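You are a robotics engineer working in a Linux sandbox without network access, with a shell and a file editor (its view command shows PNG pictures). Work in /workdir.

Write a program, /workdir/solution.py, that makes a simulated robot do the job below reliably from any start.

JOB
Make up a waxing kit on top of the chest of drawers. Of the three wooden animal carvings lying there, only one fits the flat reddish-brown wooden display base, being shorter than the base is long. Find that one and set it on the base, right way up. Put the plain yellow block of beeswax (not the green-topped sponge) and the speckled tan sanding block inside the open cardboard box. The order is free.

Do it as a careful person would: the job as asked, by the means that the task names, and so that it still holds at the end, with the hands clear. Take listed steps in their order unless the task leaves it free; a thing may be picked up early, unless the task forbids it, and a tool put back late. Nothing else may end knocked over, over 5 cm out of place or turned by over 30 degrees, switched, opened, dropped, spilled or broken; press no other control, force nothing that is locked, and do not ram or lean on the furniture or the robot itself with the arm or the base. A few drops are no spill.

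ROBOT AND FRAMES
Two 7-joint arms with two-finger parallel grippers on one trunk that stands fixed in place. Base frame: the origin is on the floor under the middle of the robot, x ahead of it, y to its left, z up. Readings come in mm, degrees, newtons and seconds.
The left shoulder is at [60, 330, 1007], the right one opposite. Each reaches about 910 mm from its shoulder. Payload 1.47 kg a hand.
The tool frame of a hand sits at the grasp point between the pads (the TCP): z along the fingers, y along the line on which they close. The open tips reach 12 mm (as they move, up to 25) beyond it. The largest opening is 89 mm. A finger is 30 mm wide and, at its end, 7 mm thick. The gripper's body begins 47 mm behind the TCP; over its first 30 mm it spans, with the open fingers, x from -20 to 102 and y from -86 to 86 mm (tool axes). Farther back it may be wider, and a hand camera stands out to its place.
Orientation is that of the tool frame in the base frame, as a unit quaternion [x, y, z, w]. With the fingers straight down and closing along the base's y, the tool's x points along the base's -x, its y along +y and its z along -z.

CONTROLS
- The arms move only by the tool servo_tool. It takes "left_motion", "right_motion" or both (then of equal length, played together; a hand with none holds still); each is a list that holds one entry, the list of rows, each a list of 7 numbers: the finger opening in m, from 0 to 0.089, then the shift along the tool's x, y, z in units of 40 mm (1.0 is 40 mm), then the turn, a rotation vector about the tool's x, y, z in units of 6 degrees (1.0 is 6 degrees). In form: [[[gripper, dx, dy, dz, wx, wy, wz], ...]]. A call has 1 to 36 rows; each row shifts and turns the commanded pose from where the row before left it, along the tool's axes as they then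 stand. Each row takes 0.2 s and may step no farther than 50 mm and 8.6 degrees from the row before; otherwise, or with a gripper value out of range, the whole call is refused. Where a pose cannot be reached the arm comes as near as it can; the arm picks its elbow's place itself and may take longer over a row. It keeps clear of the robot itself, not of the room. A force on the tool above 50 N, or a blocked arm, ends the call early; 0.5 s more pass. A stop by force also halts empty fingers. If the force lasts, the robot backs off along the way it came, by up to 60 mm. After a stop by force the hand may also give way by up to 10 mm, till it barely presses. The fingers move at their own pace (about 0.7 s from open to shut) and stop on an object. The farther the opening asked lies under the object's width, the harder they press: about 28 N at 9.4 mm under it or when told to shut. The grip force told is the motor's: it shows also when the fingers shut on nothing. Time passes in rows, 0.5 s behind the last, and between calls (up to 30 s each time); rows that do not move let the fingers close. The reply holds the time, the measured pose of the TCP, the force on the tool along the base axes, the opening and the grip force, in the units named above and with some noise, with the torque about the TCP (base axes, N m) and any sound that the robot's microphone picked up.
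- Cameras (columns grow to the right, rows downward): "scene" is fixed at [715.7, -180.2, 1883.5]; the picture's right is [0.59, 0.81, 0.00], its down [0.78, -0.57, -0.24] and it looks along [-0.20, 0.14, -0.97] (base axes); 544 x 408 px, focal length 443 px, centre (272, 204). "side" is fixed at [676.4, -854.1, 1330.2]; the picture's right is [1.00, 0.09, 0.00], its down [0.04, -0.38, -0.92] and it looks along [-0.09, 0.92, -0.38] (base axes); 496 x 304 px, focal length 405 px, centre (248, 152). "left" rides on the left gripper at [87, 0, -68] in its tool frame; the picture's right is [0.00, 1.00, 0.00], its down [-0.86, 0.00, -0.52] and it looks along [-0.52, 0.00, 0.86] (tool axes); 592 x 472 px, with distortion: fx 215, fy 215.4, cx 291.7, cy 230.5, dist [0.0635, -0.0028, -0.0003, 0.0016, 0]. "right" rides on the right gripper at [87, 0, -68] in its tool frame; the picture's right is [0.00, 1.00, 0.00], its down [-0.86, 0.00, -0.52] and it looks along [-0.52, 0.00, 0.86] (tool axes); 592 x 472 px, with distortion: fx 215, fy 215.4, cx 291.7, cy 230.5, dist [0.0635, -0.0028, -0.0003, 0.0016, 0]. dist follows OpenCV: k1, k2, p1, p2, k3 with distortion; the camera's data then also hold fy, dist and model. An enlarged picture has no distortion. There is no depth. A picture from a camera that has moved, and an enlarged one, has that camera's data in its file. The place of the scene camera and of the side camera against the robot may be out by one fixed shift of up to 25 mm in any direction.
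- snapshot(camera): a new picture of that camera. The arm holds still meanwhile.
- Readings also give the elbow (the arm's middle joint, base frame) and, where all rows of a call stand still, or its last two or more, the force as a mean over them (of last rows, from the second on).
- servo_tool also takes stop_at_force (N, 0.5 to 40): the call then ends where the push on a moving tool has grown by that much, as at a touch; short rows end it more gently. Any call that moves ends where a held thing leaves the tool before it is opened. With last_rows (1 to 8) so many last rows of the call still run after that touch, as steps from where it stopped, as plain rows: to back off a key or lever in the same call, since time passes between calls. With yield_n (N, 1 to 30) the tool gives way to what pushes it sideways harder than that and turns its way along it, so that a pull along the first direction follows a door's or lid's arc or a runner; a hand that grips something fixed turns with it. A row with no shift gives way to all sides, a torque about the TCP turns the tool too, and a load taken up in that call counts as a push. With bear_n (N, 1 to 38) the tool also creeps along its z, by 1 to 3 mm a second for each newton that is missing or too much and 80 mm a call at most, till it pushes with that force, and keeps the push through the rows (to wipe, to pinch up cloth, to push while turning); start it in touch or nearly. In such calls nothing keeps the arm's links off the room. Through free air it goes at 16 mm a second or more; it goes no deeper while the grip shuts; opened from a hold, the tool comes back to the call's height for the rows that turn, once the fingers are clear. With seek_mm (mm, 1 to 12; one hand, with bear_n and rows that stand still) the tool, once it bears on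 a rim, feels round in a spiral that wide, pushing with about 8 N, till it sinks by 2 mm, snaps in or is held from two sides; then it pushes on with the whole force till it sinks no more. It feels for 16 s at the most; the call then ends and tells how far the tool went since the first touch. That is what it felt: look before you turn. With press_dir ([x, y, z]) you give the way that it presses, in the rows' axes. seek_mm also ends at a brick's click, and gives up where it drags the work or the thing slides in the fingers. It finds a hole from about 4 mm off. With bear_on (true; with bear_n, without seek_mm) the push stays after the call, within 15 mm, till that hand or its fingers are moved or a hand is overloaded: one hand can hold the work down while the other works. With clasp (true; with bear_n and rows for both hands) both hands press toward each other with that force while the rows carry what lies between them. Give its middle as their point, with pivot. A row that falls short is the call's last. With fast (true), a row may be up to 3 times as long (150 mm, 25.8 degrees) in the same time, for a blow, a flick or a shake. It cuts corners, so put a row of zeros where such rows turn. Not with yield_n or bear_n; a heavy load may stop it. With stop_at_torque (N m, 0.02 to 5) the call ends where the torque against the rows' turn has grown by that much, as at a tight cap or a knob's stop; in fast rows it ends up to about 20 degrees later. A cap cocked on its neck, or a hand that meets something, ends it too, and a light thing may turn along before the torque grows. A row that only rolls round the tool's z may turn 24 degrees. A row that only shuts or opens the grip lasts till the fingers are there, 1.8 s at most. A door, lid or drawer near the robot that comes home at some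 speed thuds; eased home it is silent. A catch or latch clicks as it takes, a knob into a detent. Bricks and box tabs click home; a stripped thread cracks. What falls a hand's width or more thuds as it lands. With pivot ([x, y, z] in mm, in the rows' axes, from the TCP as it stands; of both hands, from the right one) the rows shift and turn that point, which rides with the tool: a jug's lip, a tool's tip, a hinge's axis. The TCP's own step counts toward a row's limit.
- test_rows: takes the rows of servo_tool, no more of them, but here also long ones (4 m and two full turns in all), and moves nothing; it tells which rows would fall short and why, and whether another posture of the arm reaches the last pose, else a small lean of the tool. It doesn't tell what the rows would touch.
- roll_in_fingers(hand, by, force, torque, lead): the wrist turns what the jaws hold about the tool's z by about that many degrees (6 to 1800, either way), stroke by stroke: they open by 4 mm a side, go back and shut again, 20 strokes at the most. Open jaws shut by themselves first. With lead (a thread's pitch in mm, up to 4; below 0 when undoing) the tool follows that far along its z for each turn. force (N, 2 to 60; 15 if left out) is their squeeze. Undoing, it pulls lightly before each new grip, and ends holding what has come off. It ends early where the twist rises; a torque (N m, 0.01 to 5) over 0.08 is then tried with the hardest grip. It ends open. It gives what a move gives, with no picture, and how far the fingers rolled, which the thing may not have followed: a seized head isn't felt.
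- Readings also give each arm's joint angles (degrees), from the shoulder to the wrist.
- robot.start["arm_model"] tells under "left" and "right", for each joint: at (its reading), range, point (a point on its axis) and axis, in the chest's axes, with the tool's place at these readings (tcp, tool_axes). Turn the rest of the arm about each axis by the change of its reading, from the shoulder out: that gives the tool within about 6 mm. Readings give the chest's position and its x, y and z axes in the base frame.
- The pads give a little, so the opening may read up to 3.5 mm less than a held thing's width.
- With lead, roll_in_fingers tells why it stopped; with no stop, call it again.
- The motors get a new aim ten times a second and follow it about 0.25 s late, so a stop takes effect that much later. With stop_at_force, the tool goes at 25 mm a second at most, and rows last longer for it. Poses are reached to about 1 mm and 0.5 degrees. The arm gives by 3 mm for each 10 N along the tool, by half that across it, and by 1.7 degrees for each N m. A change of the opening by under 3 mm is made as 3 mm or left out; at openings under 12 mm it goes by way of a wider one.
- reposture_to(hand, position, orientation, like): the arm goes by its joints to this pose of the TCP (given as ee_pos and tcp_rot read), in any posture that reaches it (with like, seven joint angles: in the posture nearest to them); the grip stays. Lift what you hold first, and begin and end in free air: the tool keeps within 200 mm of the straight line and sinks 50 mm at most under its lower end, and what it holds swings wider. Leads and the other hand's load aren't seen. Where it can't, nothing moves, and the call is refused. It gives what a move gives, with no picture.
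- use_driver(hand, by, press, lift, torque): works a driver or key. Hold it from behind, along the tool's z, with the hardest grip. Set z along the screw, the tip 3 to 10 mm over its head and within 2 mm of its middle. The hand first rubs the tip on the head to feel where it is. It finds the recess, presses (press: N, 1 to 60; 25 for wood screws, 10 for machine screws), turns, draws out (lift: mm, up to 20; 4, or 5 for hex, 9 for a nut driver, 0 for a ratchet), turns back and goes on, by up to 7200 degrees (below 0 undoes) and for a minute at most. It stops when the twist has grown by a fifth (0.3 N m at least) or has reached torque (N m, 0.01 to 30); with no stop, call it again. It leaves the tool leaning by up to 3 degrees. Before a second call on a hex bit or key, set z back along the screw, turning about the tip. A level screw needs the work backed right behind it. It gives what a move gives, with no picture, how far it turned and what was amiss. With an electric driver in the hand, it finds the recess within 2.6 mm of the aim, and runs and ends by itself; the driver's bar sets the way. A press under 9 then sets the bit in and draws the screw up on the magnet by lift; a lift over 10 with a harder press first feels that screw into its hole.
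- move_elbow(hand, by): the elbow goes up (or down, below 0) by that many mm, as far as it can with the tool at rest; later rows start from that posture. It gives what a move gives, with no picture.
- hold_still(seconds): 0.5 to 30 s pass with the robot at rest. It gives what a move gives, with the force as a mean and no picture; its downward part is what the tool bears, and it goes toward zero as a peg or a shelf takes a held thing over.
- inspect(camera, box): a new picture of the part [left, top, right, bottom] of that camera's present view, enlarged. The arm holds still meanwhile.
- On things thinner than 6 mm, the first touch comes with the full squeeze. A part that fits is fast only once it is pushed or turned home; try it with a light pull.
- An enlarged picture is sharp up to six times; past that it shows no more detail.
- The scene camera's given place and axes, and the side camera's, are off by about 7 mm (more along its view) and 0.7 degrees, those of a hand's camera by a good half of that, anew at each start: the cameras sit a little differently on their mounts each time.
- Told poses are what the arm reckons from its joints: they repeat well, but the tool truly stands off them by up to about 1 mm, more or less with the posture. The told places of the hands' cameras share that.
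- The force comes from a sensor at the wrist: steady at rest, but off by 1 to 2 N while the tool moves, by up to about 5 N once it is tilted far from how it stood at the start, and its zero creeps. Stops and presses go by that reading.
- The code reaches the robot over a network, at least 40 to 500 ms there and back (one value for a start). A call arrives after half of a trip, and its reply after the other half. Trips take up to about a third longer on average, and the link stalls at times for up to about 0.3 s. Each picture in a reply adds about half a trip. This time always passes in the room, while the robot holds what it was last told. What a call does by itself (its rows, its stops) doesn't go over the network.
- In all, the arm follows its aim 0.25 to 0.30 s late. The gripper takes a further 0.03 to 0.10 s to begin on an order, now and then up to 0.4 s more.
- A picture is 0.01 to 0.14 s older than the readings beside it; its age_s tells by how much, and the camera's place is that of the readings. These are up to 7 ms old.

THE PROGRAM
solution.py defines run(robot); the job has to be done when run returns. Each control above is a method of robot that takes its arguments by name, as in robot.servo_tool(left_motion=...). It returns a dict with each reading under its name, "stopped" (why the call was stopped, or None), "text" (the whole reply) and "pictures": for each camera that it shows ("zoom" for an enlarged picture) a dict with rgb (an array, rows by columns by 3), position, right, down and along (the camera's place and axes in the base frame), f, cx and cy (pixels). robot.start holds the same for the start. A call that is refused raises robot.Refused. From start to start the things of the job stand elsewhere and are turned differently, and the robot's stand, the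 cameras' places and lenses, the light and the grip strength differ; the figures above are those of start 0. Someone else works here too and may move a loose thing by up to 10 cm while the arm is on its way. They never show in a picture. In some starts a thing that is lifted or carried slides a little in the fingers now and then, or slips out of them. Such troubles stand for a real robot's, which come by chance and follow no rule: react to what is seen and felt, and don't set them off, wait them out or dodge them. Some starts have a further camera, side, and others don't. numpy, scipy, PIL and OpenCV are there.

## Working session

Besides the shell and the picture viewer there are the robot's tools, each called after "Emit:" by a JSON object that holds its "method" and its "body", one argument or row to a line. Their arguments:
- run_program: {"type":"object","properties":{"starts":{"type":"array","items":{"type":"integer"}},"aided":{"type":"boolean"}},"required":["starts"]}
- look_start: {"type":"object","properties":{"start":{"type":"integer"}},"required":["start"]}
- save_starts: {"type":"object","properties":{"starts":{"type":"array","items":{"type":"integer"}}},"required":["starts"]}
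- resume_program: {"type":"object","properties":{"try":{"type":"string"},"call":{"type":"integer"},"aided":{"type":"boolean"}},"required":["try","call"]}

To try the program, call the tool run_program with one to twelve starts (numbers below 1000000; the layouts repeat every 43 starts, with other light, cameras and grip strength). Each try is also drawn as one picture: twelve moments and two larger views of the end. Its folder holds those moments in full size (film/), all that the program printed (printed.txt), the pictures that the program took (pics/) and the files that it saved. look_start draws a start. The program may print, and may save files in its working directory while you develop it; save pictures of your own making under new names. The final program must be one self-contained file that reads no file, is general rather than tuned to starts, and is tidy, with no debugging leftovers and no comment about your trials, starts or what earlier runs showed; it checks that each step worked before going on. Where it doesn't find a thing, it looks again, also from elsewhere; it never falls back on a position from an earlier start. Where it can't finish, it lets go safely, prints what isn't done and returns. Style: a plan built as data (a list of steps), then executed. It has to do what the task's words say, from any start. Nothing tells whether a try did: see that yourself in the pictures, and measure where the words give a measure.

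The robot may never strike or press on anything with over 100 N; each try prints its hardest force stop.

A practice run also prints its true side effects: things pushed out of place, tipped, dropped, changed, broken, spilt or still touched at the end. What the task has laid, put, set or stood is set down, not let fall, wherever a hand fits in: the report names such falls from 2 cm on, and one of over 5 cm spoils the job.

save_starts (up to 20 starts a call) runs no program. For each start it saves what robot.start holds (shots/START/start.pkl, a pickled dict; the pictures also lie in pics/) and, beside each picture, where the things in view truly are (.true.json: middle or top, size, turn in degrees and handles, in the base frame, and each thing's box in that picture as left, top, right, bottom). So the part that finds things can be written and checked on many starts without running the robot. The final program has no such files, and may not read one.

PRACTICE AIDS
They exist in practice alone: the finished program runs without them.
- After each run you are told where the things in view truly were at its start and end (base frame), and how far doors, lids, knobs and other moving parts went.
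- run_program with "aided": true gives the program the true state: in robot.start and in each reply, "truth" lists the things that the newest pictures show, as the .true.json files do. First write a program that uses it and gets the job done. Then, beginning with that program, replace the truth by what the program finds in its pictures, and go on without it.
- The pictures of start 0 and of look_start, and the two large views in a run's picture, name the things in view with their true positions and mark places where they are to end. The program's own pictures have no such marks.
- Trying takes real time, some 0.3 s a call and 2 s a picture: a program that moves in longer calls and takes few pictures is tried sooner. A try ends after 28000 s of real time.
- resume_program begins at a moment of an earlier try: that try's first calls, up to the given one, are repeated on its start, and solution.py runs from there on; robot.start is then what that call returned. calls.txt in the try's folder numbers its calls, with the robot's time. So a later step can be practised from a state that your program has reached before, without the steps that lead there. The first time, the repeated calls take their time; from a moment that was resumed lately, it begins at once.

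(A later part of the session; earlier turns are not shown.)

Emit:
{"method": "run_program", "body": {
  "starts": [7325,7455,7585,7716,7846,7976,8106,8236,8366,8496,8626,8756]
}}

```text
start 7325: the program ran to its end; ended at 353 s after 164 calls; force stops 0; side effects: none; picture: runs/036_start7325/film.png
truly, at the start (base frame, mm): wooden turtle carving middle [589.0, 127.0, 872.0], turned 34.0 degrees; sanded display base middle [785.0, 156.0, 870.0], turned -101.0 degrees; beeswax block middle [751.0, -261.0, 872.0], turned -13.0 degrees; small mailer box top [853.0, -83.0, 863.0], turned -151.0 degrees; sanding block middle [646.0, -310.0, 875.0], turned 104.0 degrees; dolphin price label middle [572.0, -89.0, 861.0], turned -90.0 degrees; turtle price label middle [572.0, -39.0, 861.0], turned -90.0 degrees; pasteboard of price labels middle [588.0, -64.0, 861.0], turned 0.0 degrees; shark price label middle [604.0, -89.0, 861.0], turned -90.0 degrees; whale price label middle [604.0, -39.0, 861.0], turned -90.0 degrees
truly, at the end (base frame, mm): wooden turtle carving middle [785.0, 156.0, 892.0], turned -12.0 degrees; sanded display base middle [785.0, 156.0, 870.0], turned -101.0 degrees; beeswax block middle [909.0, -60.0, 876.0], turned 162.0 degrees; small mailer box top [856.0, -82.0, 863.0], turned -151.0 degrees; sanding block middle [822.0, -104.0, 879.0], turned 169.0 degrees
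truly, parts that move: small mailer box front long flap turns from 0 (shut) to 110 (open) degrees: 104 at the start, 100.9 to 104 on the way, 101.1 at the end; small mailer box second short flap turns from 0 (shut) to 110 (open) degrees: 102 at the start, 102 to 102.1 on the way, 102.1 at the end; small mailer box back long flap turns from 0 (shut) to 110 (open) degrees: 100 at the start, 100 to 101.5 on the way, 101.5 at the end; small mailer box first short flap turns from 0 (shut) to 110 (open) degrees: 98 at the start, 98 to 98.1 on the way, 98.1 at the end; top chest drawer slides from 0 (shut) to 393 (open) mm: 0 at the start, 0 to 0 on the way, 0 at the end
Trying to set the carving that fits on the display base: the short carving is not where it was.
The waxing kit is made up.

start 7455: the program ran to its end; ended at 271 s after 150 calls; force stops 0; side effects: none; picture: runs/036_start7455/film.png
truly, at the start (base frame, mm): wooden turtle carving middle [541.0, 116.0, 872.0], turned 123.0 degrees; sanded display base middle [729.0, 149.0, 870.0], turned 117.0 degrees; beeswax block middle [571.0, -389.0, 872.0], turned -152.0 degrees; small mailer box top [811.0, -95.0, 863.0], turned 134.0 degrees; sanding block middle [803.0, -284.0, 875.0], turned -25.0 degrees; turtle price label middle [572.0, -36.0, 861.0], turned -90.0 degrees; whale price label middle [604.0, -36.0, 861.0], turned -90.0 degrees; pasteboard of price labels middle [588.0, -61.0, 861.0], turned 0.0 degrees; dolphin price label middle [572.0, -86.0, 861.0], turned -90.0 degrees; small mailer box second short flap middle [730.0, -11.0, 968.0], turned to 102.0 degrees (shut 0.0, open 110.0); shark price label middle [604.0, -86.0, 861.0], turned -90.0 degrees; wooden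 stock whale carving middle [630.0, 329.0, 879.0], turned 0.0 degrees
truly, at the end (base frame, mm): wooden turtle carving middle [733.0, 152.0, 892.0], turned -153.0 degrees; sanded display base middle [729.0, 149.0, 870.0], turned 117.0 degrees; beeswax block middle [851.0, -137.0, 876.0], turned -180.0 degrees; small mailer box top [809.0, -97.0, 863.0], turned 133.0 degrees; sanding block middle [783.0, -67.0, 879.0], turned 173.0 degrees
truly, parts that move: small mailer box second short flap turns from 0 (shut) to 110 (open) degrees: 102 at the start, 100.8 to 102 on the way, 101.4 at the end; small mailer box back long flap turns from 0 (shut) to 110 (open) degrees: 100 at the start, 100 to 100 on the way, 100 at the end; small mailer box front long flap turns from 0 (shut) to 110 (open) degrees: 104 at the start, 104 to 104.1 on the way, 104.1 at the end; small mailer box first short flap turns from 0 (shut) to 110 (open) degrees: 98 at the start, 97.7 to 101.2 on the way, 101.2 at the end; top chest drawer slides from 0 (shut) to 393 (open) mm: 0 at the start, 0 to 0 on the way, 0 at the end; second chest drawer slides from 0 (shut) to 393 (open) mm: 0 at the start, 0 to 0 on the way, 0 at the end
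The waxing kit is made up.

start 7585: the program ran to its end; ended at 308 s after 136 calls; force stops 0; side effects: none; picture: runs/036_start7585/film.png
truly, at the start (base frame, mm): wooden turtle carving middle [629.0, 251.0, 872.0], turned -101.0 degrees; sanded display base middle [813.0, 231.0, 870.0], turned 156.0 degrees; beeswax block middle [574.0, -233.0, 872.0], turned 145.0 degrees; small mailer box top [869.0, 19.0, 863.0], turned -131.0 degrees; sanding block middle [558.0, -365.0, 875.0], turned 169.0 degrees; dolphin price label middle [572.0, -3.0, 861.0], turned -90.0 degrees
truly, at the end (base frame, mm): wooden turtle carving middle [812.0, 230.0, 892.0], turned 54.0 degrees; sanded display base middle [813.0, 231.0, 870.0], turned 156.0 degrees; beeswax block middle [912.0, 61.0, 876.0], turned -178.0 degrees; small mailer box top [869.0, 19.0, 863.0], turned -131.0 degrees; sanding block middle [844.0, -13.0, 879.0], turned -171.0 degrees
truly, parts that move: small mailer box front long flap turns from 0 (shut) to 110 (open) degrees: 104 at the start, 99 to 104 on the way, 100.7 at the end; small mailer box second short flap turns from 0 (shut) to 110 (open) degrees: 102 at the start, 102 to 102.1 on the way, 102.1 at the end; small mailer box back long flap turns from 0 (shut) to 110 (open) degrees: 100 at the start, 100 to 102.3 on the way, 102.3 at the end; small mailer box first short flap turns from 0 (shut) to 110 (open) degrees: 98 at the start, 98 to 103.4 on the way, 103.4 at the end; top chest drawer slides from 0 (shut) to 393 (open) mm: 0 at the start, 0 to 0 on the way, 0 at the end
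The waxing kit is made up.

start 7716: the program ran to its end; ended at 485 s after 246 calls; force stops 0; side effects: none; picture: runs/036_start7716/film.png
truly, at the start (base frame, mm): wooden turtle carving middle [642.0, 143.0, 872.0], turned -121.0 degrees; sanded display base middle [792.0, 139.0, 870.0], turned -43.0 degrees; beeswax block middle [710.0, -6.0, 872.0], turned 106.0 degrees; small mailer box top [853.0, -278.0, 863.0], turned -98.0 degrees; sanding block middle [679.0, -388.0, 875.0], turned -148.0 degrees; dolphin price label middle [604.0, -95.0, 861.0], turned -90.0 degrees; turtle price label middle [604.0, -45.0, 861.0], turned -90.0 degrees; pasteboard of price labels middle [620.0, -70.0, 861.0], turned 0.0 degrees
truly, at the end (base frame, mm): wooden turtle carving middle [791.0, 138.0, 892.0], turned 48.0 degrees; sanded display base middle [792.0, 139.0, 870.0], turned -43.0 degrees; beeswax block middle [864.0, -218.0, 876.0], turned 35.0 degrees; small mailer box top [852.0, -278.0, 863.0], turned -98.0 degrees; sanding block middle [845.0, -318.0, 879.0], turned -137.0 degrees
truly, parts that move: small mailer box first short flap turns from 0 (shut) to 110 (open) degrees: 98 at the start, 98 to 100 on the way, 100 at the end; small mailer box front long flap turns from 0 (shut) to 110 (open) degrees: 104 at the start, 104 to 104.2 on the way, 104.2 at the end; small mailer box second short flap turns from 0 (shut) to 110 (open) degrees: 102 at the start, 100.9 to 102 on the way, 101.1 at the end; small mailer box back long flap turns from 0 (shut) to 110 (open) degrees: 100 at the start, 100 to 100.1 on the way, 100.1 at the end; top chest drawer slides from 0 (shut) to 393 (open) mm: 0 at the start, 0 to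 0 on the way, 0 at the end; second chest drawer slides from 0 (shut) to 393 (open) mm: 0 at the start, 0 to 0 on the way, 0 at the end
Trying to put the sanding block in the box: the sanding block slipped out of the fingers.
Trying to put the sanding block in the box: the sanding block slipped out of the fingers.
Trying to put the beeswax in the box: the beeswax slipped out of the fingers.
Trying to put the beeswax in the box: the beeswax slipped out of the fingers.
The waxing kit is made up.

start 7846: the program ran to its end; ended at 283 s after 155 calls; force stops 0; side effects: none; picture: runs/036_start7846/film.png
truly, at the start (base frame, mm): wooden turtle carving middle [556.0, 154.0, 872.0], turned 74.0 degrees; sanded display base middle [750.0, 152.0, 870.0], turned 10.0 degrees; beeswax block middle [633.0, -218.0, 872.0], turned -147.0 degrees; small mailer box top [834.0, -91.0, 863.0], turned 132.0 degrees; sanding block middle [741.0, -323.0, 875.0], turned -167.0 degrees; dolphin price label middle [572.0, -118.0, 861.0], turned -90.0 degrees; turtle price label middle [572.0, -68.0, 861.0], turned -90.0 degrees; pasteboard of price labels middle [588.0, -93.0, 861.0], turned 0.0 degrees; shark price label middle [604.0, -118.0, 861.0], turned -90.0 degrees
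truly, at the end (base frame, mm): wooden turtle carving middle [751.0, 155.0, 892.0], turned -80.0 degrees; sanded display base middle [750.0, 152.0, 870.0], turned 10.0 degrees; beeswax block middle [801.0, -45.0, 876.0], turned -96.0 degrees; small mailer box top [833.0, -91.0, 863.0], turned 131.0 degrees; sanding block middle [861.0, -120.0, 879.0], turned -89.0 degrees
truly, parts that move: small mailer box second short flap turns from 0 (shut) to 110 (open) degrees: 102 at the start, 102 to 102.1 on the way, 102.1 at the end; small mailer box back long flap turns from 0 (shut) to 110 (open) degrees: 100 at the start, 100 to 101.1 on the way, 101.1 at the end; small mailer box front long flap turns from 0 (shut) to 110 (open) degrees: 104 at the start, 104 to 105.9 on the way, 105.9 at the end; small mailer box first short flap turns from 0 (shut) to 110 (open) degrees: 98 at the start, 98 to 98 on the way, 98 at the end; top chest drawer slides from 0 (shut) to 393 (open) mm: 0 at the start, 0 to 0 on the way, 0 at the end; second chest drawer slides from 0 (shut) to 393 (open) mm: 0 at the start, 0 to 0 on the way, 0 at the end
The waxing kit is made up.

start 7976: the program ran to its end; ended at 440 s after 220 calls; force stops 0; side effects: none; picture: runs/036_start7976/film.png
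truly, at the start (base frame, mm): wooden turtle carving middle [595.0, 40.0, 872.0], turned -103.0 degrees; sanded display base middle [819.0, 143.0, 870.0], turned 81.0 degrees; beeswax block middle [734.0, -139.0, 872.0], turned 128.0 degrees; small mailer box top [878.0, -145.0, 863.0], turned 99.0 degrees; sanding block middle [762.0, -381.0, 875.0], turned -89.0 degrees
truly, at the end (base frame, mm): wooden turtle carving middle [818.0, 144.0, 892.0], turned -9.0 degrees; sanded display base middle [819.0, 143.0, 870.0], turned 81.0 degrees; beeswax block middle [873.0, -86.0, 876.0], turned 53.0 degrees; small mailer box top [878.0, -147.0, 863.0], turned 100.0 degrees; sanding block middle [886.0, -184.0, 879.0], turned -119.0 degrees
truly, parts that move: small mailer box second short flap turns from 0 (shut) to 110 (open) degrees: 102 at the start, 102 to 102.1 on the way, 102.1 at the end; small mailer box back long flap turns from 0 (shut) to 110 (open) degrees: 100 at the start, 100 to 101.1 on the way, 101.1 at the end; small mailer box front long flap turns from 0 (shut) to 110 (open) degrees: 104 at the start, 104 to 104.1 on the way, 104.1 at the end; small mailer box first short flap turns from 0 (shut) to 110 (open) degrees: 98 at the start, 98 to 101.3 on the way, 101.1 at the end; top chest drawer slides from 0 (shut) to 393 (open) mm: 0 at the start, 0 to 0 on the way, 0 at the end; second chest drawer slides from 0 (shut) to 393 (open) mm: 0 at the start, 0 to 0 on the way, 0 at the end
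Trying to put the sanding block in the box: the fingers closed to 0 mm on the beeswax.
Trying to put the sanding block in the box: the beeswax slipped out of the fingers.
The waxing kit is made up.

start 8106: the program ran to its end; ended at 255 s after 137 calls; force stops 0; side effects: none; picture: runs/036_start8106/film.png
truly, at the start (base frame, mm): wooden turtle carving middle [627.0, -20.0, 872.0], turned -53.0 degrees; sanded display base middle [794.0, 88.0, 870.0], turned 59.0 degrees; beeswax block middle [747.0, -434.0, 872.0], turned 166.0 degrees; small mailer box top [836.0, -136.0, 863.0], turned -24.0 degrees; sanding block middle [724.0, -341.0, 875.0], turned 170.0 degrees; wooden stock dolphin carving middle [666.0, 730.0, 976.0], turned -177.0 degrees; wooden stock dolphin carving middle [658.0, 820.0, 976.0], turned 180.0 degrees; dolphin price label middle [572.0, -176.0, 861.0], turned -90.0 degrees; turtle price label middle [572.0, -126.0, 861.0], turned -90.0 degrees
truly, at the end (base frame, mm): wooden turtle carving middle [794.0, 90.0, 892.0], turned -31.0 degrees; sanded display base middle [794.0, 88.0, 870.0], turned 59.0 degrees; beeswax block middle [889.0, -159.0, 876.0], turned -158.0 degrees; small mailer box top [833.0, -137.0, 863.0], turned -25.0 degrees; sanding block middle [798.0, -120.0, 879.0], turned -165.0 degrees
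truly, parts that move: small mailer box first short flap turns from 0 (shut) to 110 (open) degrees: 98 at the start, 98 to 101.3 on the way, 100.8 at the end; small mailer box back long flap turns from 0 (shut) to 110 (open) degrees: 100 at the start, 100 to 103.4 on the way, 103.4 at the end; small mailer box front long flap turns from 0 (shut) to 110 (open) degrees: 104 at the start, 104 to 104.1 on the way, 104.1 at the end; small mailer box second short flap turns from 0 (shut) to 110 (open) degrees: 102 at the start, 102 to 102.7 on the way, 102.7 at the end; top chest drawer slides from 0 (shut) to 393 (open) mm: 0 at the start, 0 to 0 on the way, 0 at the end
The waxing kit is made up.

start 8236: the program ran to its end; ended at 260 s after 137 calls; force stops 0; side effects: none; picture: runs/036_start8236/film.png
truly, at the start (base frame, mm): wooden turtle carving middle [578.0, 35.0, 872.0], turned -88.0 degrees; sanded display base middle [765.0, 119.0, 870.0], turned -7.0 degrees; beeswax block middle [755.0, -382.0, 872.0], turned 139.0 degrees; small mailer box top [787.0, -180.0, 863.0], turned -84.0 degrees; sanding block middle [606.0, -366.0, 875.0], turned -60.0 degrees; turtle price label middle [572.0, -106.0, 861.0], turned -90.0 degrees; small mailer box first short flap middle [775.0, -66.0, 969.0], turned to 98.0 degrees (shut 0.0, open 110.0); whale price label middle [604.0, -106.0, 861.0], turned -90.0 degrees; pasteboard of price labels middle [588.0, -131.0, 861.0], turned 0.0 degrees; small mailer box front long flap middle [715.0, -188.0, 973.0], turned to 104.0 degrees (shut 0.0, open 110.0); dolphin price label middle [572.0, -156.0, 861.0], turned -90.0 degrees; wooden stock whale carving middle [630.0, 259.0, 879.0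], turned 0.0 degrees; shark price label middle [604.0, -156.0, 861.0], turned -90.0 degrees
truly, at the end (base frame, mm): wooden turtle carving middle [765.0, 120.0, 892.0], turned -85.0 degrees; sanded display base middle [765.0, 119.0, 870.0], turned -7.0 degrees; beeswax block middle [784.0, -123.0, 876.0], turned -131.0 degrees; small mailer box top [787.0, -181.0, 863.0], turned -84.0 degrees; sanding block middle [792.0, -220.0, 879.0], turned 57.0 degrees
truly, parts that move: small mailer box first short flap turns from 0 (shut) to 110 (open) degrees: 98 at the start, 98 to 98.7 on the way, 98.7 at the end; small mailer box front long flap turns from 0 (shut) to 110 (open) degrees: 104 at the start, 104 to 104.1 on the way, 104.1 at the end; small mailer box back long flap turns from 0 (shut) to 110 (open) degrees: 100 at the start, 100 to 100.7 on the way, 100.7 at the end; small mailer box second short flap turns from 0 (shut) to 110 (open) degrees: 102 at the start, 100.6 to 102 on the way, 100.6 at the end; top chest drawer slides from 0 (shut) to 393 (open) mm: 0 at the start, 0 to 0 on the way, 0 at the end; second chest drawer slides from 0 (shut) to 393 (open) mm: 0 at the start, 0 to 0 on the way, 0 at the end
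The waxing kit is made up.

start 8366: the program ran to its end; ended at 348 s after 159 calls; force stops 0; side effects: none; picture: runs/036_start8366/film.png
truly, at the start (base frame, mm): wooden turtle carving middle [591.0, 90.0, 872.0], turned -97.0 degrees; sanded display base middle [781.0, 184.0, 870.0], turned -20.0 degrees; beeswax block middle [649.0, -189.0, 872.0], turned 180.0 degrees; small mailer box top [848.0, 22.0, 863.0], turned 174.0 degrees; sanding block middle [731.0, -353.0, 875.0], turned -39.0 degrees; turtle price label middle [572.0, -25.0, 861.0], turned -90.0 degrees; dolphin price label middle [572.0, -75.0, 861.0], turned -90.0 degrees; small mailer box second short flap middle [732.0, 34.0, 968.0], turned to 102.0 degrees (shut 0.0, open 110.0); whale price label middle [604.0, -25.0, 861.0], turned -90.0 degrees; pasteboard of price labels middle [588.0, -50.0, 861.0], turned 0.0 degrees
truly, at the end (base frame, mm): wooden turtle carving middle [783.0, 185.0, 892.0], turned -84.0 degrees; sanded display base middle [781.0, 184.0, 870.0], turned -20.0 degrees; beeswax block middle [907.0, 23.0, 876.0], turned -139.0 degrees; small mailer box top [845.0, 24.0, 863.0], turned 174.0 degrees; sanding block middle [810.0, 31.0, 879.0], turned 33.0 degrees
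truly, parts that move: small mailer box second short flap turns from 0 (shut) to 110 (open) degrees: 102 at the start, 100.9 to 102 on the way, 100.9 at the end; small mailer box back long flap turns from 0 (shut) to 110 (open) degrees: 100 at the start, 100 to 100.1 on the way, 100.1 at the end; small mailer box front long flap turns from 0 (shut) to 110 (open) degrees: 104 at the start, 104 to 104.2 on the way, 104.2 at the end; small mailer box first short flap turns from 0 (shut) to 110 (open) degrees: 98 at the start, 98 to 101.8 on the way, 101.8 at the end; top chest drawer slides from 0 (shut) to 393 (open) mm: 0 at the start, 0 to 0 on the way, 0 at the end
Trying to put the beeswax in the box: the beeswax slipped out of the fingers.
The waxing kit is made up.

start 8496: the program ran to its end; ended at 298 s after 158 calls; force stops 0; side effects: none; picture: runs/036_start8496/film.png
truly, at the start (base frame, mm): wooden turtle carving middle [602.0, 181.0, 872.0], turned 134.0 degrees; sanded display base middle [730.0, 165.0, 870.0], turned 0.0 degrees; beeswax block middle [594.0, -285.0, 872.0], turned -173.0 degrees; small mailer box top [845.0, -41.0, 863.0], turned 101.0 degrees; sanding block middle [769.0, -267.0, 875.0], turned -142.0 degrees; dolphin price label middle [572.0, -100.0, 861.0], turned -90.0 degrees; turtle price label middle [572.0, -50.0, 861.0], turned -90.0 degrees; pasteboard of price labels middle [588.0, -75.0, 861.0], turned 0.0 degrees; shark price label middle [604.0, -100.0, 861.0], turned -90.0 degrees; whale price label middle [604.0, -50.0, 861.0], turned -90.0 degrees
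truly, at the end (base frame, mm): wooden turtle carving middle [732.0, 162.0, 892.0], turned 90.0 degrees; sanded display base middle [730.0, 165.0, 870.0], turned 0.0 degrees; beeswax block middle [839.0, 17.0, 876.0], turned -127.0 degrees; small mailer box top [844.0, -39.0, 863.0], turned 100.0 degrees; sanding block middle [854.0, -79.0, 879.0], turned -119.0 degrees
truly, parts that move: small mailer box back long flap turns from 0 (shut) to 110 (open) degrees: 100 at the start, 100 to 100.4 on the way, 100.4 at the end; small mailer box second short flap turns from 0 (shut) to 110 (open) degrees: 102 at the start, 100.7 to 102 on the way, 101.1 at the end; small mailer box front long flap turns from 0 (shut) to 110 (open) degrees: 104 at the start, 104 to 107.2 on the way, 107.2 at the end; small mailer box first short flap turns from 0 (shut) to 110 (open) degrees: 98 at the start, 98 to 98 on the way, 98 at the end; top chest drawer slides from 0 (shut) to 393 (open) mm: 0 at the start, 0 to 0 on the way, 0 at the end
The waxing kit is made up.

start 8626: the program ran to its end; ended at 356 s after 176 calls; force stops 0; side effects: none; picture: runs/036_start8626/film.png
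truly, at the start (base frame, mm): wooden turtle carving middle [565.0, 78.0, 872.0], turned -69.0 degrees; sanded display base middle [798.0, 215.0, 870.0], turned -84.0 degrees; beeswax block middle [748.0, -213.0, 872.0], turned -139.0 degrees; small mailer box top [846.0, -53.0, 863.0], turned 174.0 degrees; sanding block middle [631.0, -313.0, 875.0], turned -57.0 degrees; dolphin price label middle [572.0, -66.0, 861.0], turned -90.0 degrees; turtle price label middle [572.0, -16.0, 861.0], turned -90.0 degrees; pasteboard of price labels middle [588.0, -41.0, 861.0], turned 0.0 degrees; shark price label middle [604.0, -66.0, 861.0], turned -90.0 degrees; whale price label middle [604.0, -16.0, 861.0], turned -90.0 degrees; small mailer box second short flap middle [730.0, -41.0, 968.0], turned to 102.0 degrees (shut 0.0, open 110.0)
truly, at the end (base frame, mm): wooden turtle carving middle [798.0, 216.0, 892.0], turned 6.0 degrees; sanded display base middle [798.0, 215.0, 870.0], turned -84.0 degrees; beeswax block middle [905.0, -57.0, 876.0], turned -139.0 degrees; small mailer box top [846.0, -56.0, 863.0], turned 174.0 degrees; sanding block middle [805.0, -52.0, 879.0], turned 34.0 degrees
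truly, parts that move: small mailer box second short flap turns from 0 (shut) to 110 (open) degrees: 102 at the start, 100.7 to 102 on the way, 100.7 at the end; small mailer box front long flap turns from 0 (shut) to 110 (open) degrees: 104 at the start, 104 to 104.1 on the way, 104.1 at the end; small mailer box back long flap turns from 0 (shut) to 110 (open) degrees: 100 at the start, 100 to 100.1 on the way, 100.1 at the end; small mailer box first short flap turns from 0 (shut) to 110 (open) degrees: 98 at the start, 98 to 98.3 on the way, 98.3 at the end; top chest drawer slides from 0 (shut) to 393 (open) mm: 0 at the start, 0 to 0 on the way, 0 at the end
Trying to put the sanding block in the box: the sanding block slipped out of the fingers.
The waxing kit is made up.

start 8756: the program ran to its end; ended at 277 s after 137 calls; force stops 0; side effects: none; picture: runs/036_start8756/film.png
truly, at the start (base frame, mm): wooden turtle carving middle [579.0, 5.0, 872.0], turned 128.0 degrees; sanded display base middle [785.0, 81.0, 870.0], turned -140.0 degrees; beeswax block middle [747.0, -393.0, 872.0], turned 153.0 degrees; small mailer box top [854.0, -198.0, 863.0], turned -139.0 degrees; sanding block middle [559.0, -346.0, 875.0], turned 136.0 degrees; dolphin price label middle [572.0, -157.0, 861.0], turned -90.0 degrees; turtle price label middle [572.0, -107.0, 861.0], turned -90.0 degrees; pasteboard of price labels middle [588.0, -132.0, 861.0], turned 0.0 degrees; shark price label middle [604.0, -157.0, 861.0], turned -90.0 degrees; whale price label middle [604.0, -107.0, 861.0], turned -90.0 degrees
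truly, at the end (base frame, mm): wooden turtle carving middle [788.0, 79.0, 892.0], turned 129.0 degrees; sanded display base middle [785.0, 81.0, 870.0], turned -140.0 degrees; beeswax block middle [899.0, -161.0, 876.0], turned 174.0 degrees; small mailer box top [853.0, -199.0, 863.0], turned -139.0 degrees; sanding block middle [824.0, -227.0, 879.0], turned -179.0 degrees
truly, parts that move: small mailer box front long flap turns from 0 (shut) to 110 (open) degrees: 104 at the start, 100.9 to 104 on the way, 100.9 at the end; small mailer box second short flap turns from 0 (shut) to 110 (open) degrees: 102 at the start, 102 to 102.1 on the way, 102.1 at the end; small mailer box back long flap turns from 0 (shut) to 110 (open) degrees: 100 at the start, 100 to 100.5 on the way, 100.5 at the end; small mailer box first short flap turns from 0 (shut) to 110 (open) degrees: 98 at the start, 97.4 to 102.5 on the way, 102.5 at the end; top chest drawer slides from 0 (shut) to 393 (open) mm: 0 at the start, 0 to 0 on the way, 0 at the end
The waxing kit is made up.
```

```bash
diff /tmp/t_all2.txt /tmp/t_all3.txt; python -c "
for l in (1,6,10): print([n for n in range(11000,11100) if n%43==l])
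print([n%43 for n in [7325, 7455, 7585, 7716, 7846, 7976, 8106, 8236, 8366, 8496, 8626, 8756]]); print([n%43 for n in [9058, 9189, 9321, 9451, 9581, 9711, 9842, 9972, 10102, 10232, 10357, 10481]])"
```

```text
1d0
< 014_start11:2 sand unseen (no truth)
3c2
< 014_start11:3 sand unseen (no truth)
---
> 014_start11:2 sand unseen (no truth)
5c4
< 014_start11:6 sand unseen (no truth)
---
> 014_start11:3 sand unseen (no truth)
7c6
< 014_start11:7 sand unseen (no truth)
---
> 014_start11:6 sand unseen (no truth)
8a8
> 014_start11:7 sand unseen (no truth)
10d9
< 015_start17:81 sand unseen (moved 4)
11a11
> 015_start17:81 sand unseen (moved 4)
15d14
< 015_start17:106 sand unseen (moved 3)
16a16
> 015_start17:106 sand unseen (moved 3)
22d21
< 015_start17:118 sand unseen (no truth)
23a23
> 015_start17:118 sand unseen (no truth)
27d26
< 015_start17:126 sand unseen (no truth)
28a28
> 015_start17:126 sand unseen (no truth)
61d60
< 015_start17:215 sand unseen (no truth)
62a62
> 015_start17:215 sand unseen (no truth)
77d76
< 015_start18:74 sand unseen (no truth)
78a78
> 015_start18:74 sand unseen (no truth)
103d102
< 015_start18:126 sand unseen (no truth)
104a104
> 015_start18:126 sand unseen (no truth)
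139,155d138
< 019_start29:2 sand unseen (no truth)
< 019_start29:3 sand unseen (no truth)
< 019_start29:7 sand unseen (no truth)
< 020_start34:7 carving off 6 18
< 020_start36:5 carving unseen (moved 70)
< 021_start42:2 sand unseen (no truth)
< 021_start42:2 wax unseen (no truth)
< 021_start42:3 sand unseen (no truth)
< 021_start42:3 wax unseen (no truth)
< 021_start42:6 sand unseen (no truth)
< 021_start42:6 wax unseen (no truth)
< 021_start42:7 sand unseen (no truth)
< 021_start42:7 wax unseen (no truth)
< 023_start1187:46 carving off 9 54
< 023_start217:51 sand unseen (moved 1)
< 1717 views
< done
[11009, 11052, 11095]
[11014, 11057]
[11018, 11061]
[15, 16, 17, 19, 20, 21, 22, 23, 24, 25, 26, 27]
[28, 30, 33, 34, 35, 36, 38, 39, 40, 41, 37, 32]
```

Emit:
{"method": "run_program", "body": {
  "starts": [9058,9189,9321,9451,9581,9711,9842,9972,10102,11009,11057,11104]
}}

```text
start 9058: the program ran to its end; ended at 299 s after 159 calls; force stops 0; side effects: none; picture: runs/037_start9058/film.png
truly, at the start (base frame, mm): wooden turtle carving middle [532.0, 161.0, 872.0], turned 94.0 degrees; sanded display base middle [826.0, 182.0, 870.0], turned -61.0 degrees; beeswax block middle [613.0, -123.0, 872.0], turned -61.0 degrees; small mailer box top [855.0, -49.0, 863.0], turned 3.0 degrees; sanding block middle [776.0, -264.0, 875.0], turned 32.0 degrees; turtle price label middle [532.0, 5.0, 861.0], turned -90.0 degrees; whale price label middle [564.0, 5.0, 861.0], turned -90.0 degrees; pasteboard of price labels middle [548.0, -20.0, 861.0], turned 0.0 degrees; dolphin price label middle [532.0, -45.0, 861.0], turned -90.0 degrees; shark price label middle [564.0, -45.0, 861.0], turned -90.0 degrees
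truly, at the end (base frame, mm): wooden turtle carving middle [827.0, 182.0, 892.0], turned -150.0 degrees; sanded display base middle [826.0, 182.0, 870.0], turned -61.0 degrees; beeswax block middle [914.0, -49.0, 876.0], turned 136.0 degrees; small mailer box top [855.0, -47.0, 863.0], turned 3.0 degrees; sanding block middle [816.0, -50.0, 879.0], turned -37.0 degrees
truly, parts that move: small mailer box first short flap turns from 0 (shut) to 110 (open) degrees: 98 at the start, 98 to 98.1 on the way, 98.1 at the end; small mailer box back long flap turns from 0 (shut) to 110 (open) degrees: 100 at the start, 100 to 101.7 on the way, 101.2 at the end; small mailer box front long flap turns from 0 (shut) to 110 (open) degrees: 104 at the start, 104 to 104.1 on the way, 104.1 at the end; small mailer box second short flap turns from 0 (shut) to 110 (open) degrees: 102 at the start, 102 to 102.3 on the way, 102.3 at the end; top chest drawer slides from 0 (shut) to 393 (open) mm: 0 at the start, 0 to 0 on the way, 0 at the end
The waxing kit is made up.

start 9189: the program ran to its end; ended at 386 s after 169 calls; force stops 0; side effects: none; picture: runs/037_start9189/film.png
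truly, at the start (base frame, mm): wooden turtle carving middle [625.0, 80.0, 872.0], turned -97.0 degrees; sanded display base middle [758.0, 112.0, 870.0], turned -154.0 degrees; beeswax block middle [653.0, -252.0, 872.0], turned 1.0 degrees; small mailer box top [849.0, -139.0, 863.0], turned 172.0 degrees; sanding block middle [641.0, -366.0, 875.0], turned -31.0 degrees; dolphin price label middle [572.0, -148.0, 861.0], turned -90.0 degrees; turtle price label middle [572.0, -98.0, 861.0], turned -90.0 degrees; pasteboard of price labels middle [588.0, -123.0, 861.0], turned 0.0 degrees
truly, at the end (base frame, mm): wooden turtle carving middle [759.0, 113.0, 892.0], turned -66.0 degrees; sanded display base middle [758.0, 112.0, 870.0], turned -154.0 degrees; beeswax block middle [907.0, -147.0, 876.0], turned 38.0 degrees; small mailer box top [846.0, -141.0, 863.0], turned 171.0 degrees; sanding block middle [807.0, -134.0, 879.0], turned 31.0 degrees
truly, parts that move: small mailer box second short flap turns from 0 (shut) to 110 (open) degrees: 102 at the start, 100.5 to 102 on the way, 100.6 at the end; small mailer box front long flap turns from 0 (shut) to 110 (open) degrees: 104 at the start, 104 to 105.4 on the way, 105.4 at the end; small mailer box back long flap turns from 0 (shut) to 110 (open) degrees: 100 at the start, 100 to 100.1 on the way, 100.1 at the end; small mailer box first short flap turns from 0 (shut) to 110 (open) degrees: 98 at the start, 98 to 100.2 on the way, 100.2 at the end; top chest drawer slides from 0 (shut) to 393 (open) mm: 0 at the start, 0 to 0 on the way, 0 at the end
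Trying to put the sanding block in the box: the beeswax slipped out of the fingers.
Trying to put the sanding block in the box: the beeswax is not where it was.
The waxing kit is made up.

start 9321: the program ran to its end; ended at 376 s after 196 calls; force stops 0; side effects: none; picture: runs/037_start9321/film.png
truly, at the start (base frame, mm): wooden turtle carving middle [542.0, 66.0, 872.0], turned -78.0 degrees; sanded display base middle [804.0, 163.0, 870.0], turned -11.0 degrees; beeswax block middle [533.0, -253.0, 872.0], turned 41.0 degrees; small mailer box top [852.0, -162.0, 863.0], turned -126.0 degrees; sanding block middle [656.0, -247.0, 875.0], turned 24.0 degrees; dolphin price label middle [544.0, -95.0, 861.0], turned -90.0 degrees; turtle price label middle [544.0, -45.0, 861.0], turned -90.0 degrees; pasteboard of price labels middle [560.0, -70.0, 861.0], turned 0.0 degrees; shark price label middle [576.0, -95.0, 861.0], turned -90.0 degrees; whale price label middle [576.0, -45.0, 861.0], turned -90.0 degrees; wooden stock whale carving middle [602.0, 320.0, 879.0], turned 0.0 degrees
truly, at the end (base frame, mm): wooden turtle carving middle [805.0, 163.0, 892.0], turned -76.0 degrees; sanded display base middle [804.0, 163.0, 870.0], turned -11.0 degrees; beeswax block middle [889.0, -120.0, 876.0], turned 7.0 degrees; small mailer box top [851.0, -163.0, 863.0], turned -126.0 degrees; sanding block middle [830.0, -197.0, 879.0], turned 14.0 degrees
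truly, parts that move: small mailer box front long flap turns from 0 (shut) to 110 (open) degrees: 104 at the start, 100.9 to 104 on the way, 101 at the end; small mailer box second short flap turns from 0 (shut) to 110 (open) degrees: 102 at the start, 102 to 102.1 on the way, 102.1 at the end; small mailer box first short flap turns from 0 (shut) to 110 (open) degrees: 98 at the start, 98 to 99.4 on the way, 99.4 at the end; small mailer box back long flap turns from 0 (shut) to 110 (open) degrees: 100 at the start, 100 to 100.5 on the way, 100.5 at the end; top chest drawer slides from 0 (shut) to 393 (open) mm: 0 at the start, 0 to 0 on the way, 0 at the end
Trying to set the carving that fits on the display base: the short carving is not where it was.
Trying to put the beeswax in the box: the beeswax slipped out of the fingers.
Trying to put the beeswax in the box: the beeswax slipped out of the fingers.
The waxing kit is made up.

start 9451: the program ran to its end; ended at 345 s after 172 calls; force stops 0; side effects: none; picture: runs/037_start9451/film.png
truly, at the start (base frame, mm): wooden turtle carving middle [655.0, 123.0, 872.0], turned -107.0 degrees; sanded display base middle [816.0, 149.0, 870.0], turned 90.0 degrees; beeswax block middle [673.0, -218.0, 872.0], turned -145.0 degrees; small mailer box top [864.0, -67.0, 863.0], turned -131.0 degrees; sanding block middle [850.0, -271.0, 875.0], turned -177.0 degrees; dolphin price label middle [622.0, -138.0, 861.0], turned -90.0 degrees; turtle price label middle [622.0, -88.0, 861.0], turned -90.0 degrees; pasteboard of price labels middle [638.0, -113.0, 861.0], turned 0.0 degrees; shark price label middle [654.0, -138.0, 861.0], turned -90.0 degrees; whale price label middle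 [654.0, -88.0, 861.0], turned -90.0 degrees
truly, at the end (base frame, mm): wooden turtle carving middle [816.0, 150.0, 892.0], turned -1.0 degrees; sanded display base middle [816.0, 149.0, 870.0], turned 90.0 degrees; beeswax block middle [906.0, -23.0, 876.0], turned -177.0 degrees; small mailer box top [863.0, -64.0, 863.0], turned -130.0 degrees; sanding block middle [840.0, -97.0, 879.0], turned -170.0 degrees
truly, parts that move: small mailer box front long flap turns from 0 (shut) to 110 (open) degrees: 104 at the start, 100.7 to 104 on the way, 101.1 at the end; small mailer box second short flap turns from 0 (shut) to 110 (open) degrees: 102 at the start, 102 to 102.1 on the way, 102.1 at the end; small mailer box first short flap turns from 0 (shut) to 110 (open) degrees: 98 at the start, 98 to 101.3 on the way, 101.3 at the end; small mailer box back long flap turns from 0 (shut) to 110 (open) degrees: 100 at the start, 100 to 102.9 on the way, 102.9 at the end; top chest drawer slides from 0 (shut) to 393 (open) mm: 0 at the start, 0 to 0 on the way, 0 at the end
The waxing kit is made up.

start 9581: the program ran to its end; ended at 470 s after 233 calls; force stops 0; side effects: none; picture: runs/037_start9581/film.png
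truly, at the start (base frame, mm): wooden turtle carving middle [590.0, 104.0, 872.0], turned 95.0 degrees; sanded display base middle [842.0, 94.0, 870.0], turned 138.0 degrees; beeswax block middle [640.0, -368.0, 872.0], turned -31.0 degrees; small mailer box top [767.0, -151.0, 863.0], turned -93.0 degrees; sanding block middle [895.0, -401.0, 875.0], turned -125.0 degrees
truly, at the end (base frame, mm): wooden turtle carving middle [845.0, 96.0, 892.0], turned -158.0 degrees; sanded display base middle [842.0, 94.0, 870.0], turned 138.0 degrees; beeswax block middle [776.0, -92.0, 876.0], turned -141.0 degrees; small mailer box top [768.0, -150.0, 863.0], turned -94.0 degrees; sanding block middle [765.0, -191.0, 879.0], turned -133.0 degrees
truly, parts that move: small mailer box first short flap turns from 0 (shut) to 110 (open) degrees: 98 at the start, 98 to 100.5 on the way, 100.5 at the end; small mailer box front long flap turns from 0 (shut) to 110 (open) degrees: 104 at the start, 100.7 to 104 on the way, 101 at the end; small mailer box back long flap turns from 0 (shut) to 110 (open) degrees: 100 at the start, 100 to 102.2 on the way, 102.2 at the end; small mailer box second short flap turns from 0 (shut) to 110 (open) degrees: 102 at the start, 102 to 102.1 on the way, 102.1 at the end; top chest drawer slides from 0 (shut) to 393 (open) mm: 0 at the start, 0 to 0 on the way, 0 at the end
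Trying to put the sanding block in the box: the sanding block slipped out of the fingers.
Trying to put the sanding block in the box: the sanding block slipped out of the fingers.
Trying to put the sanding block in the box: the sanding block slipped out of the fingers.
The waxing kit is made up.

start 9711: the program ran to its end; ended at 207 s after 107 calls; force stops 0; side effects: none; picture: runs/037_start9711/film.png
truly, at the start (base frame, mm): wooden turtle carving middle [592.0, 95.0, 872.0], turned 21.0 degrees; sanded display base middle [796.0, 77.0, 870.0], turned 166.0 degrees; beeswax block middle [520.0, -184.0, 872.0], turned 83.0 degrees; small mailer box top [726.0, -145.0, 863.0], turned 87.0 degrees; sanding block middle [582.0, -324.0, 875.0], turned 88.0 degrees; small mailer box back long flap middle [656.0, -141.0, 973.0], turned to 100.0 degrees (shut 0.0, open 110.0); dolphin price label middle [572.0, -176.0, 861.0], turned -90.0 degrees; small mailer box second short flap middle [733.0, -29.0, 968.0], turned to 102.0 degrees (shut 0.0, open 110.0); turtle price label middle [572.0, -126.0, 861.0], turned -90.0 degrees
truly, at the end (base frame, mm): wooden turtle carving middle [796.0, 78.0, 892.0], turned -80.0 degrees; sanded display base middle [796.0, 77.0, 870.0], turned 166.0 degrees; beeswax block middle [734.0, -88.0, 876.0], turned 39.0 degrees; small mailer box top [727.0, -145.0, 863.0], turned 87.0 degrees; sanding block middle [727.0, -185.0, 879.0], turned 48.0 degrees; small mailer box back long flap middle [657.0, -142.0, 973.0], turned to 100.6 degrees (shut 0.0, open 110.0)
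truly, parts that move: small mailer box back long flap turns from 0 (shut) to 110 (open) degrees: 100 at the start, 100 to 100.6 on the way, 100.6 at the end; small mailer box second short flap turns from 0 (shut) to 110 (open) degrees: 102 at the start, 102 to 102 on the way, 102 at the end; small mailer box front long flap turns from 0 (shut) to 110 (open) degrees: 104 at the start, 104 to 106.8 on the way, 106.8 at the end; small mailer box first short flap turns from 0 (shut) to 110 (open) degrees: 98 at the start, 98 to 98 on the way, 98 at the end; top chest drawer slides from 0 (shut) to 393 (open) mm: 0 at the start, 0 to 0 on the way, 0 at the end
The waxing kit is made up.

start 9842: the program ran to its end; ended at 351 s after 185 calls; force stops 0; side effects: none; picture: runs/037_start9842/film.png
truly, at the start (base frame, mm): wooden turtle carving middle [595.0, 54.0, 872.0], turned 176.0 degrees; sanded display base middle [791.0, 159.0, 870.0], turned -25.0 degrees; beeswax block middle [747.0, -98.0, 872.0], turned 49.0 degrees; small mailer box top [848.0, -275.0, 863.0], turned 33.0 degrees; sanding block middle [596.0, -395.0, 875.0], turned 53.0 degrees; turtle price label middle [587.0, -45.0, 861.0], turned -90.0 degrees; whale price label middle [619.0, -45.0, 861.0], turned -90.0 degrees; pasteboard of price labels middle [603.0, -70.0, 861.0], turned 0.0 degrees; dolphin price label middle [587.0, -95.0, 861.0], turned -90.0 degrees; shark price label middle [619.0, -95.0, 861.0], turned -90.0 degrees
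truly, at the end (base frame, mm): wooden turtle carving middle [794.0, 162.0, 892.0], turned -128.0 degrees; sanded display base middle [791.0, 159.0, 870.0], turned -25.0 degrees; beeswax block middle [899.0, -247.0, 876.0], turned -15.0 degrees; small mailer box top [848.0, -275.0, 863.0], turned 32.0 degrees; sanding block middle [816.0, -298.0, 879.0], turned -8.0 degrees
truly, parts that move: small mailer box back long flap turns from 0 (shut) to 110 (open) degrees: 100 at the start, 100 to 101.3 on the way, 100.2 at the end; small mailer box first short flap turns from 0 (shut) to 110 (open) degrees: 98 at the start, 98 to 98 on the way, 98 at the end; small mailer box front long flap turns from 0 (shut) to 110 (open) degrees: 104 at the start, 104 to 104.5 on the way, 104.5 at the end; small mailer box second short flap turns from 0 (shut) to 110 (open) degrees: 102 at the start, 102 to 102.6 on the way, 102.6 at the end; top chest drawer slides from 0 (shut) to 393 (open) mm: 0 at the start, 0 to 0 on the way, 0 at the end; second chest drawer slides from 0 (shut) to 393 (open) mm: 0 at the start, 0 to 0 on the way, 0 at the end
Trying to put the sanding block in the box: the fingers met something on the way to the sanding block.
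The waxing kit is made up.

start 9972: the program ran to its end; ended at 367 s after 186 calls; force stops 0; side effects: none; picture: runs/037_start9972/film.png
truly, at the start (base frame, mm): wooden turtle carving middle [575.0, 204.0, 872.0], turned 127.0 degrees; sanded display base middle [827.0, 171.0, 870.0], turned -80.0 degrees; beeswax block middle [733.0, -316.0, 872.0], turned -174.0 degrees; small mailer box top [836.0, -88.0, 863.0], turned 107.0 degrees; sanding block middle [586.0, -194.0, 875.0], turned 164.0 degrees; turtle price label middle [619.0, 5.0, 861.0], turned -90.0 degrees; dolphin price label middle [619.0, -45.0, 861.0], turned -90.0 degrees; pasteboard of price labels middle [635.0, -20.0, 861.0], turned 0.0 degrees; whale price label middle [651.0, 5.0, 861.0], turned -90.0 degrees; shark price label middle [651.0, -45.0, 861.0], turned -90.0 degrees
truly, at the end (base frame, mm): wooden turtle carving middle [832.0, 172.0, 892.0], turned -171.0 degrees; sanded display base middle [827.0, 171.0, 870.0], turned -80.0 degrees; beeswax block middle [820.0, -31.0, 876.0], turned -120.0 degrees; small mailer box top [832.0, -88.0, 863.0], turned 107.0 degrees; sanding block middle [845.0, -126.0, 879.0], turned 67.0 degrees
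truly, parts that move: small mailer box second short flap turns from 0 (shut) to 110 (open) degrees: 102 at the start, 100.7 to 102 on the way, 100.9 at the end; small mailer box back long flap turns from 0 (shut) to 110 (open) degrees: 100 at the start, 100 to 100.1 on the way, 100.1 at the end; small mailer box front long flap turns from 0 (shut) to 110 (open) degrees: 104 at the start, 104 to 104.8 on the way, 104.8 at the end; small mailer box first short flap turns from 0 (shut) to 110 (open) degrees: 98 at the start, 98 to 98 on the way, 98 at the end; top chest drawer slides from 0 (shut) to 393 (open) mm: 0 at the start, 0 to 0 on the way, 0 at the end; second chest drawer slides from 0 (shut) to 393 (open) mm: 0 at the start, 0 to 0 on the way, 0 at the end
Trying to put the sanding block in the box: the sanding block is not where it was.
The waxing kit is made up.

start 10102: the program ran to its end; ended at 328 s after 183 calls; force stops 0; side effects: none; picture: runs/037_start10102/film.png
truly, at the start (base frame, mm): wooden turtle carving middle [628.0, 160.0, 872.0], turned -22.0 degrees; sanded display base middle [811.0, 150.0, 870.0], turned 113.0 degrees; beeswax block middle [764.0, -55.0, 872.0], turned -113.0 degrees; small mailer box top [827.0, -260.0, 863.0], turned 93.0 degrees; sanding block middle [659.0, -376.0, 875.0], turned 15.0 degrees; dolphin price label middle [622.0, -110.0, 861.0], turned -90.0 degrees
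truly, at the end (base frame, mm): wooden turtle carving middle [810.0, 150.0, 892.0], turned 23.0 degrees; sanded display base middle [811.0, 150.0, 870.0], turned 113.0 degrees; beeswax block middle [837.0, -317.0, 876.0], turned 140.0 degrees; small mailer box top [829.0, -258.0, 863.0], turned 93.0 degrees; sanding block middle [829.0, -218.0, 879.0], turned -47.0 degrees
truly, parts that move: small mailer box second short flap turns from 0 (shut) to 110 (open) degrees: 102 at the start, 100.5 to 102 on the way, 100.5 at the end; small mailer box back long flap turns from 0 (shut) to 110 (open) degrees: 100 at the start, 100 to 100.1 on the way, 100.1 at the end; small mailer box front long flap turns from 0 (shut) to 110 (open) degrees: 104 at the start, 104 to 106.5 on the way, 106.5 at the end; small mailer box first short flap turns from 0 (shut) to 110 (open) degrees: 98 at the start, 98 to 99 on the way, 99 at the end; top chest drawer slides from 0 (shut) to 393 (open) mm: 0 at the start, 0 to 0 on the way, 0 at the end; second chest drawer slides from 0 (shut) to 393 (open) mm: 0 at the start, 0 to 0 on the way, 0 at the end
Trying to set the carving that fits on the display base: the short carving is not where it was.
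The waxing kit is made up.

start 11009: the program ran to its end; ended at 4763 s after 2295 calls; force stops 0; side effects: none; picture: runs/037_start11009/film.png
truly, at the start (base frame, mm): wooden turtle carving middle [575.0, 112.0, 872.0], turned 178.0 degrees; sanded display base middle [761.0, 145.0, 870.0], turned 33.0 degrees; beeswax block middle [541.0, -374.0, 872.0], turned 106.0 degrees; small mailer box top [832.0, -142.0, 863.0], turned -27.0 degrees; sanding block middle [762.0, -335.0, 875.0], turned 106.0 degrees; turtle price label middle [572.0, -48.0, 861.0], turned -90.0 degrees; dolphin price label middle [572.0, -98.0, 861.0], turned -90.0 degrees; pasteboard of price labels middle [588.0, -73.0, 861.0], turned 0.0 degrees; whale price label middle [604.0, -48.0, 861.0], turned -90.0 degrees; shark price label middle [604.0, -98.0, 861.0], turned -90.0 degrees
truly, at the end (base frame, mm): wooden turtle carving middle [765.0, 143.0, 892.0], turned 122.0 degrees; sanded display base middle [761.0, 145.0, 870.0], turned 33.0 degrees; beeswax block middle [886.0, -165.0, 876.0], turned -160.0 degrees; small mailer box top [830.0, -142.0, 863.0], turned -27.0 degrees; sanding block middle [797.0, -122.0, 879.0], turned 12.0 degrees
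truly, parts that move: small mailer box first short flap turns from 0 (shut) to 110 (open) degrees: 98 at the start, 98 to 101.5 on the way, 100.9 at the end; small mailer box back long flap turns from 0 (shut) to 110 (open) degrees: 100 at the start, 100 to 100.1 on the way, 100.1 at the end; small mailer box front long flap turns from 0 (shut) to 110 (open) degrees: 104 at the start, 104 to 104.2 on the way, 104.2 at the end; small mailer box second short flap turns from 0 (shut) to 110 (open) degrees: 102 at the start, 102 to 102.1 on the way, 102.1 at the end; top chest drawer slides from 0 (shut) to 393 (open) mm: 0 at the start, 0 to 0 on the way, 0 at the end; second chest drawer slides from 0 (shut) to 393 (open) mm: 0 at the start, 0 to 0 on the way, 0 at the end
Trying to put the sanding block in the box: no hand can take the sanding block and reach into the box with it.
Trying to put the sanding block in the box: no hand can take the sanding block and reach into the box with it.
Trying to put the sanding block in the box: no hand can take the sanding block and reach into the box with it.
Trying to put the sanding block in the box: something is in the way under the sanding block.
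Trying to put the sanding block in the box: no hand can take the sanding block and reach into the box with it.
Trying to put the sanding block in the box: the sanding block slipped out of the fingers.
Trying to put the sanding block in the box: no hand can take the sanding block and reach into the box with it.
Trying to put the sanding block in the box: no hand can take the sanding block and reach into the box with it.
Trying to put the sanding block in the box: no hand can take the sanding block and reach into the box with it.
Trying to put the sanding block in the box: no hand can take the sanding block and reach into the box with it.
Trying to put the beeswax in the box: no hand can take the beeswax and reach into the box with it.
Trying to put the beeswax in the box: no hand can take the beeswax and reach into the box with it.
Trying to put the beeswax in the box: no hand can take the beeswax and reach into the box with it.
Trying to put the beeswax in the box: no hand can take the beeswax and reach into the box with it.
Trying to put the beeswax in the box: no hand can take the beeswax and reach into the box with it.
Trying to put the beeswax in the box: no hand can take the beeswax and reach into the box with it.
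The waxing kit is made up.

start 11057: the program ran to its end; ended at 360 s after 188 calls; force stops 0; side effects: none; picture: runs/037_start11057/film.png
truly, at the start (base frame, mm): wooden turtle carving middle [596.0, 137.0, 872.0], turned -127.0 degrees; sanded display base middle [812.0, 108.0, 870.0], turned 53.0 degrees; beeswax block middle [832.0, -294.0, 872.0], turned -81.0 degrees; small mailer box top [827.0, -81.0, 863.0], turned -157.0 degrees; sanding block middle [719.0, -286.0, 875.0], turned 32.0 degrees; dolphin price label middle [622.0, -125.0, 861.0], turned -90.0 degrees; small mailer box second short flap middle [720.0, -127.0, 968.0], turned to 102.0 degrees (shut 0.0, open 110.0); turtle price label middle [622.0, -75.0, 861.0], turned -90.0 degrees
truly, at the end (base frame, mm): wooden turtle carving middle [812.0, 109.0, 892.0], turned -37.0 degrees; sanded display base middle [812.0, 108.0, 870.0], turned 53.0 degrees; beeswax block middle [883.0, -66.0, 876.0], turned -24.0 degrees; small mailer box top [827.0, -83.0, 863.0], turned -157.0 degrees; sanding block middle [790.0, -100.0, 879.0], turned -17.0 degrees
truly, parts that move: small mailer box second short flap turns from 0 (shut) to 110 (open) degrees: 102 at the start, 102 to 102.1 on the way, 102.1 at the end; small mailer box front long flap turns from 0 (shut) to 110 (open) degrees: 104 at the start, 100.9 to 104 on the way, 101.4 at the end; small mailer box back long flap turns from 0 (shut) to 110 (open) degrees: 100 at the start, 100 to 101.2 on the way, 101.2 at the end; small mailer box first short flap turns from 0 (shut) to 110 (open) degrees: 98 at the start, 97.9 to 99.7 on the way, 99.7 at the end; top chest drawer slides from 0 (shut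) to 393 (open) mm: 0 at the start, 0 to 0 on the way, 0 at the end
Trying to put the sanding block in the box: the beeswax is not where it was.
The waxing kit is made up.

start 11104: the program ran to its end; ended at 389 s after 204 calls; force stops 0; side effects: none; picture: runs/037_start11104/film.png
truly, at the start (base frame, mm): wooden turtle carving middle [784.0, 2.0, 872.0], turned 93.0 degrees; sanded display base middle [780.0, 179.0, 870.0], turned 0.0 degrees; beeswax block middle [695.0, -174.0, 872.0], turned 172.0 degrees; small mailer box top [942.0, 124.0, 863.0], turned 103.0 degrees; sanding block middle [876.0, -303.0, 875.0], turned 171.0 degrees; turtle price label middle [622.0, -36.0, 861.0], turned -90.0 degrees; dolphin price label middle [622.0, -86.0, 861.0], turned -90.0 degrees; whale price label middle [654.0, -36.0, 861.0], turned -90.0 degrees; pasteboard of price labels middle [638.0, -61.0, 861.0], turned 0.0 degrees
truly, at the end (base frame, mm): wooden turtle carving middle [781.0, 174.0, 892.0], turned 89.0 degrees; sanded display base middle [780.0, 179.0, 870.0], turned 0.0 degrees; beeswax block middle [932.0, 185.0, 876.0], turned -125.0 degrees; small mailer box top [939.0, 125.0, 863.0], turned 103.0 degrees; sanding block middle [950.0, 87.0, 879.0], turned -116.0 degrees
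truly, parts that move: small mailer box back long flap turns from 0 (shut) to 110 (open) degrees: 100 at the start, 100 to 100.1 on the way, 100.1 at the end; small mailer box second short flap turns from 0 (shut) to 110 (open) degrees: 102 at the start, 100.7 to 102 on the way, 101.1 at the end; small mailer box first short flap turns from 0 (shut) to 110 (open) degrees: 98 at the start, 98 to 101.2 on the way, 100.5 at the end; small mailer box front long flap turns from 0 (shut) to 110 (open) degrees: 104 at the start, 104 to 105.7 on the way, 105.7 at the end; top chest drawer slides from 0 (shut) to 393 (open) mm: 0 at the start, 0 to 0 on the way, 0 at the end
The waxing kit is made up.
```

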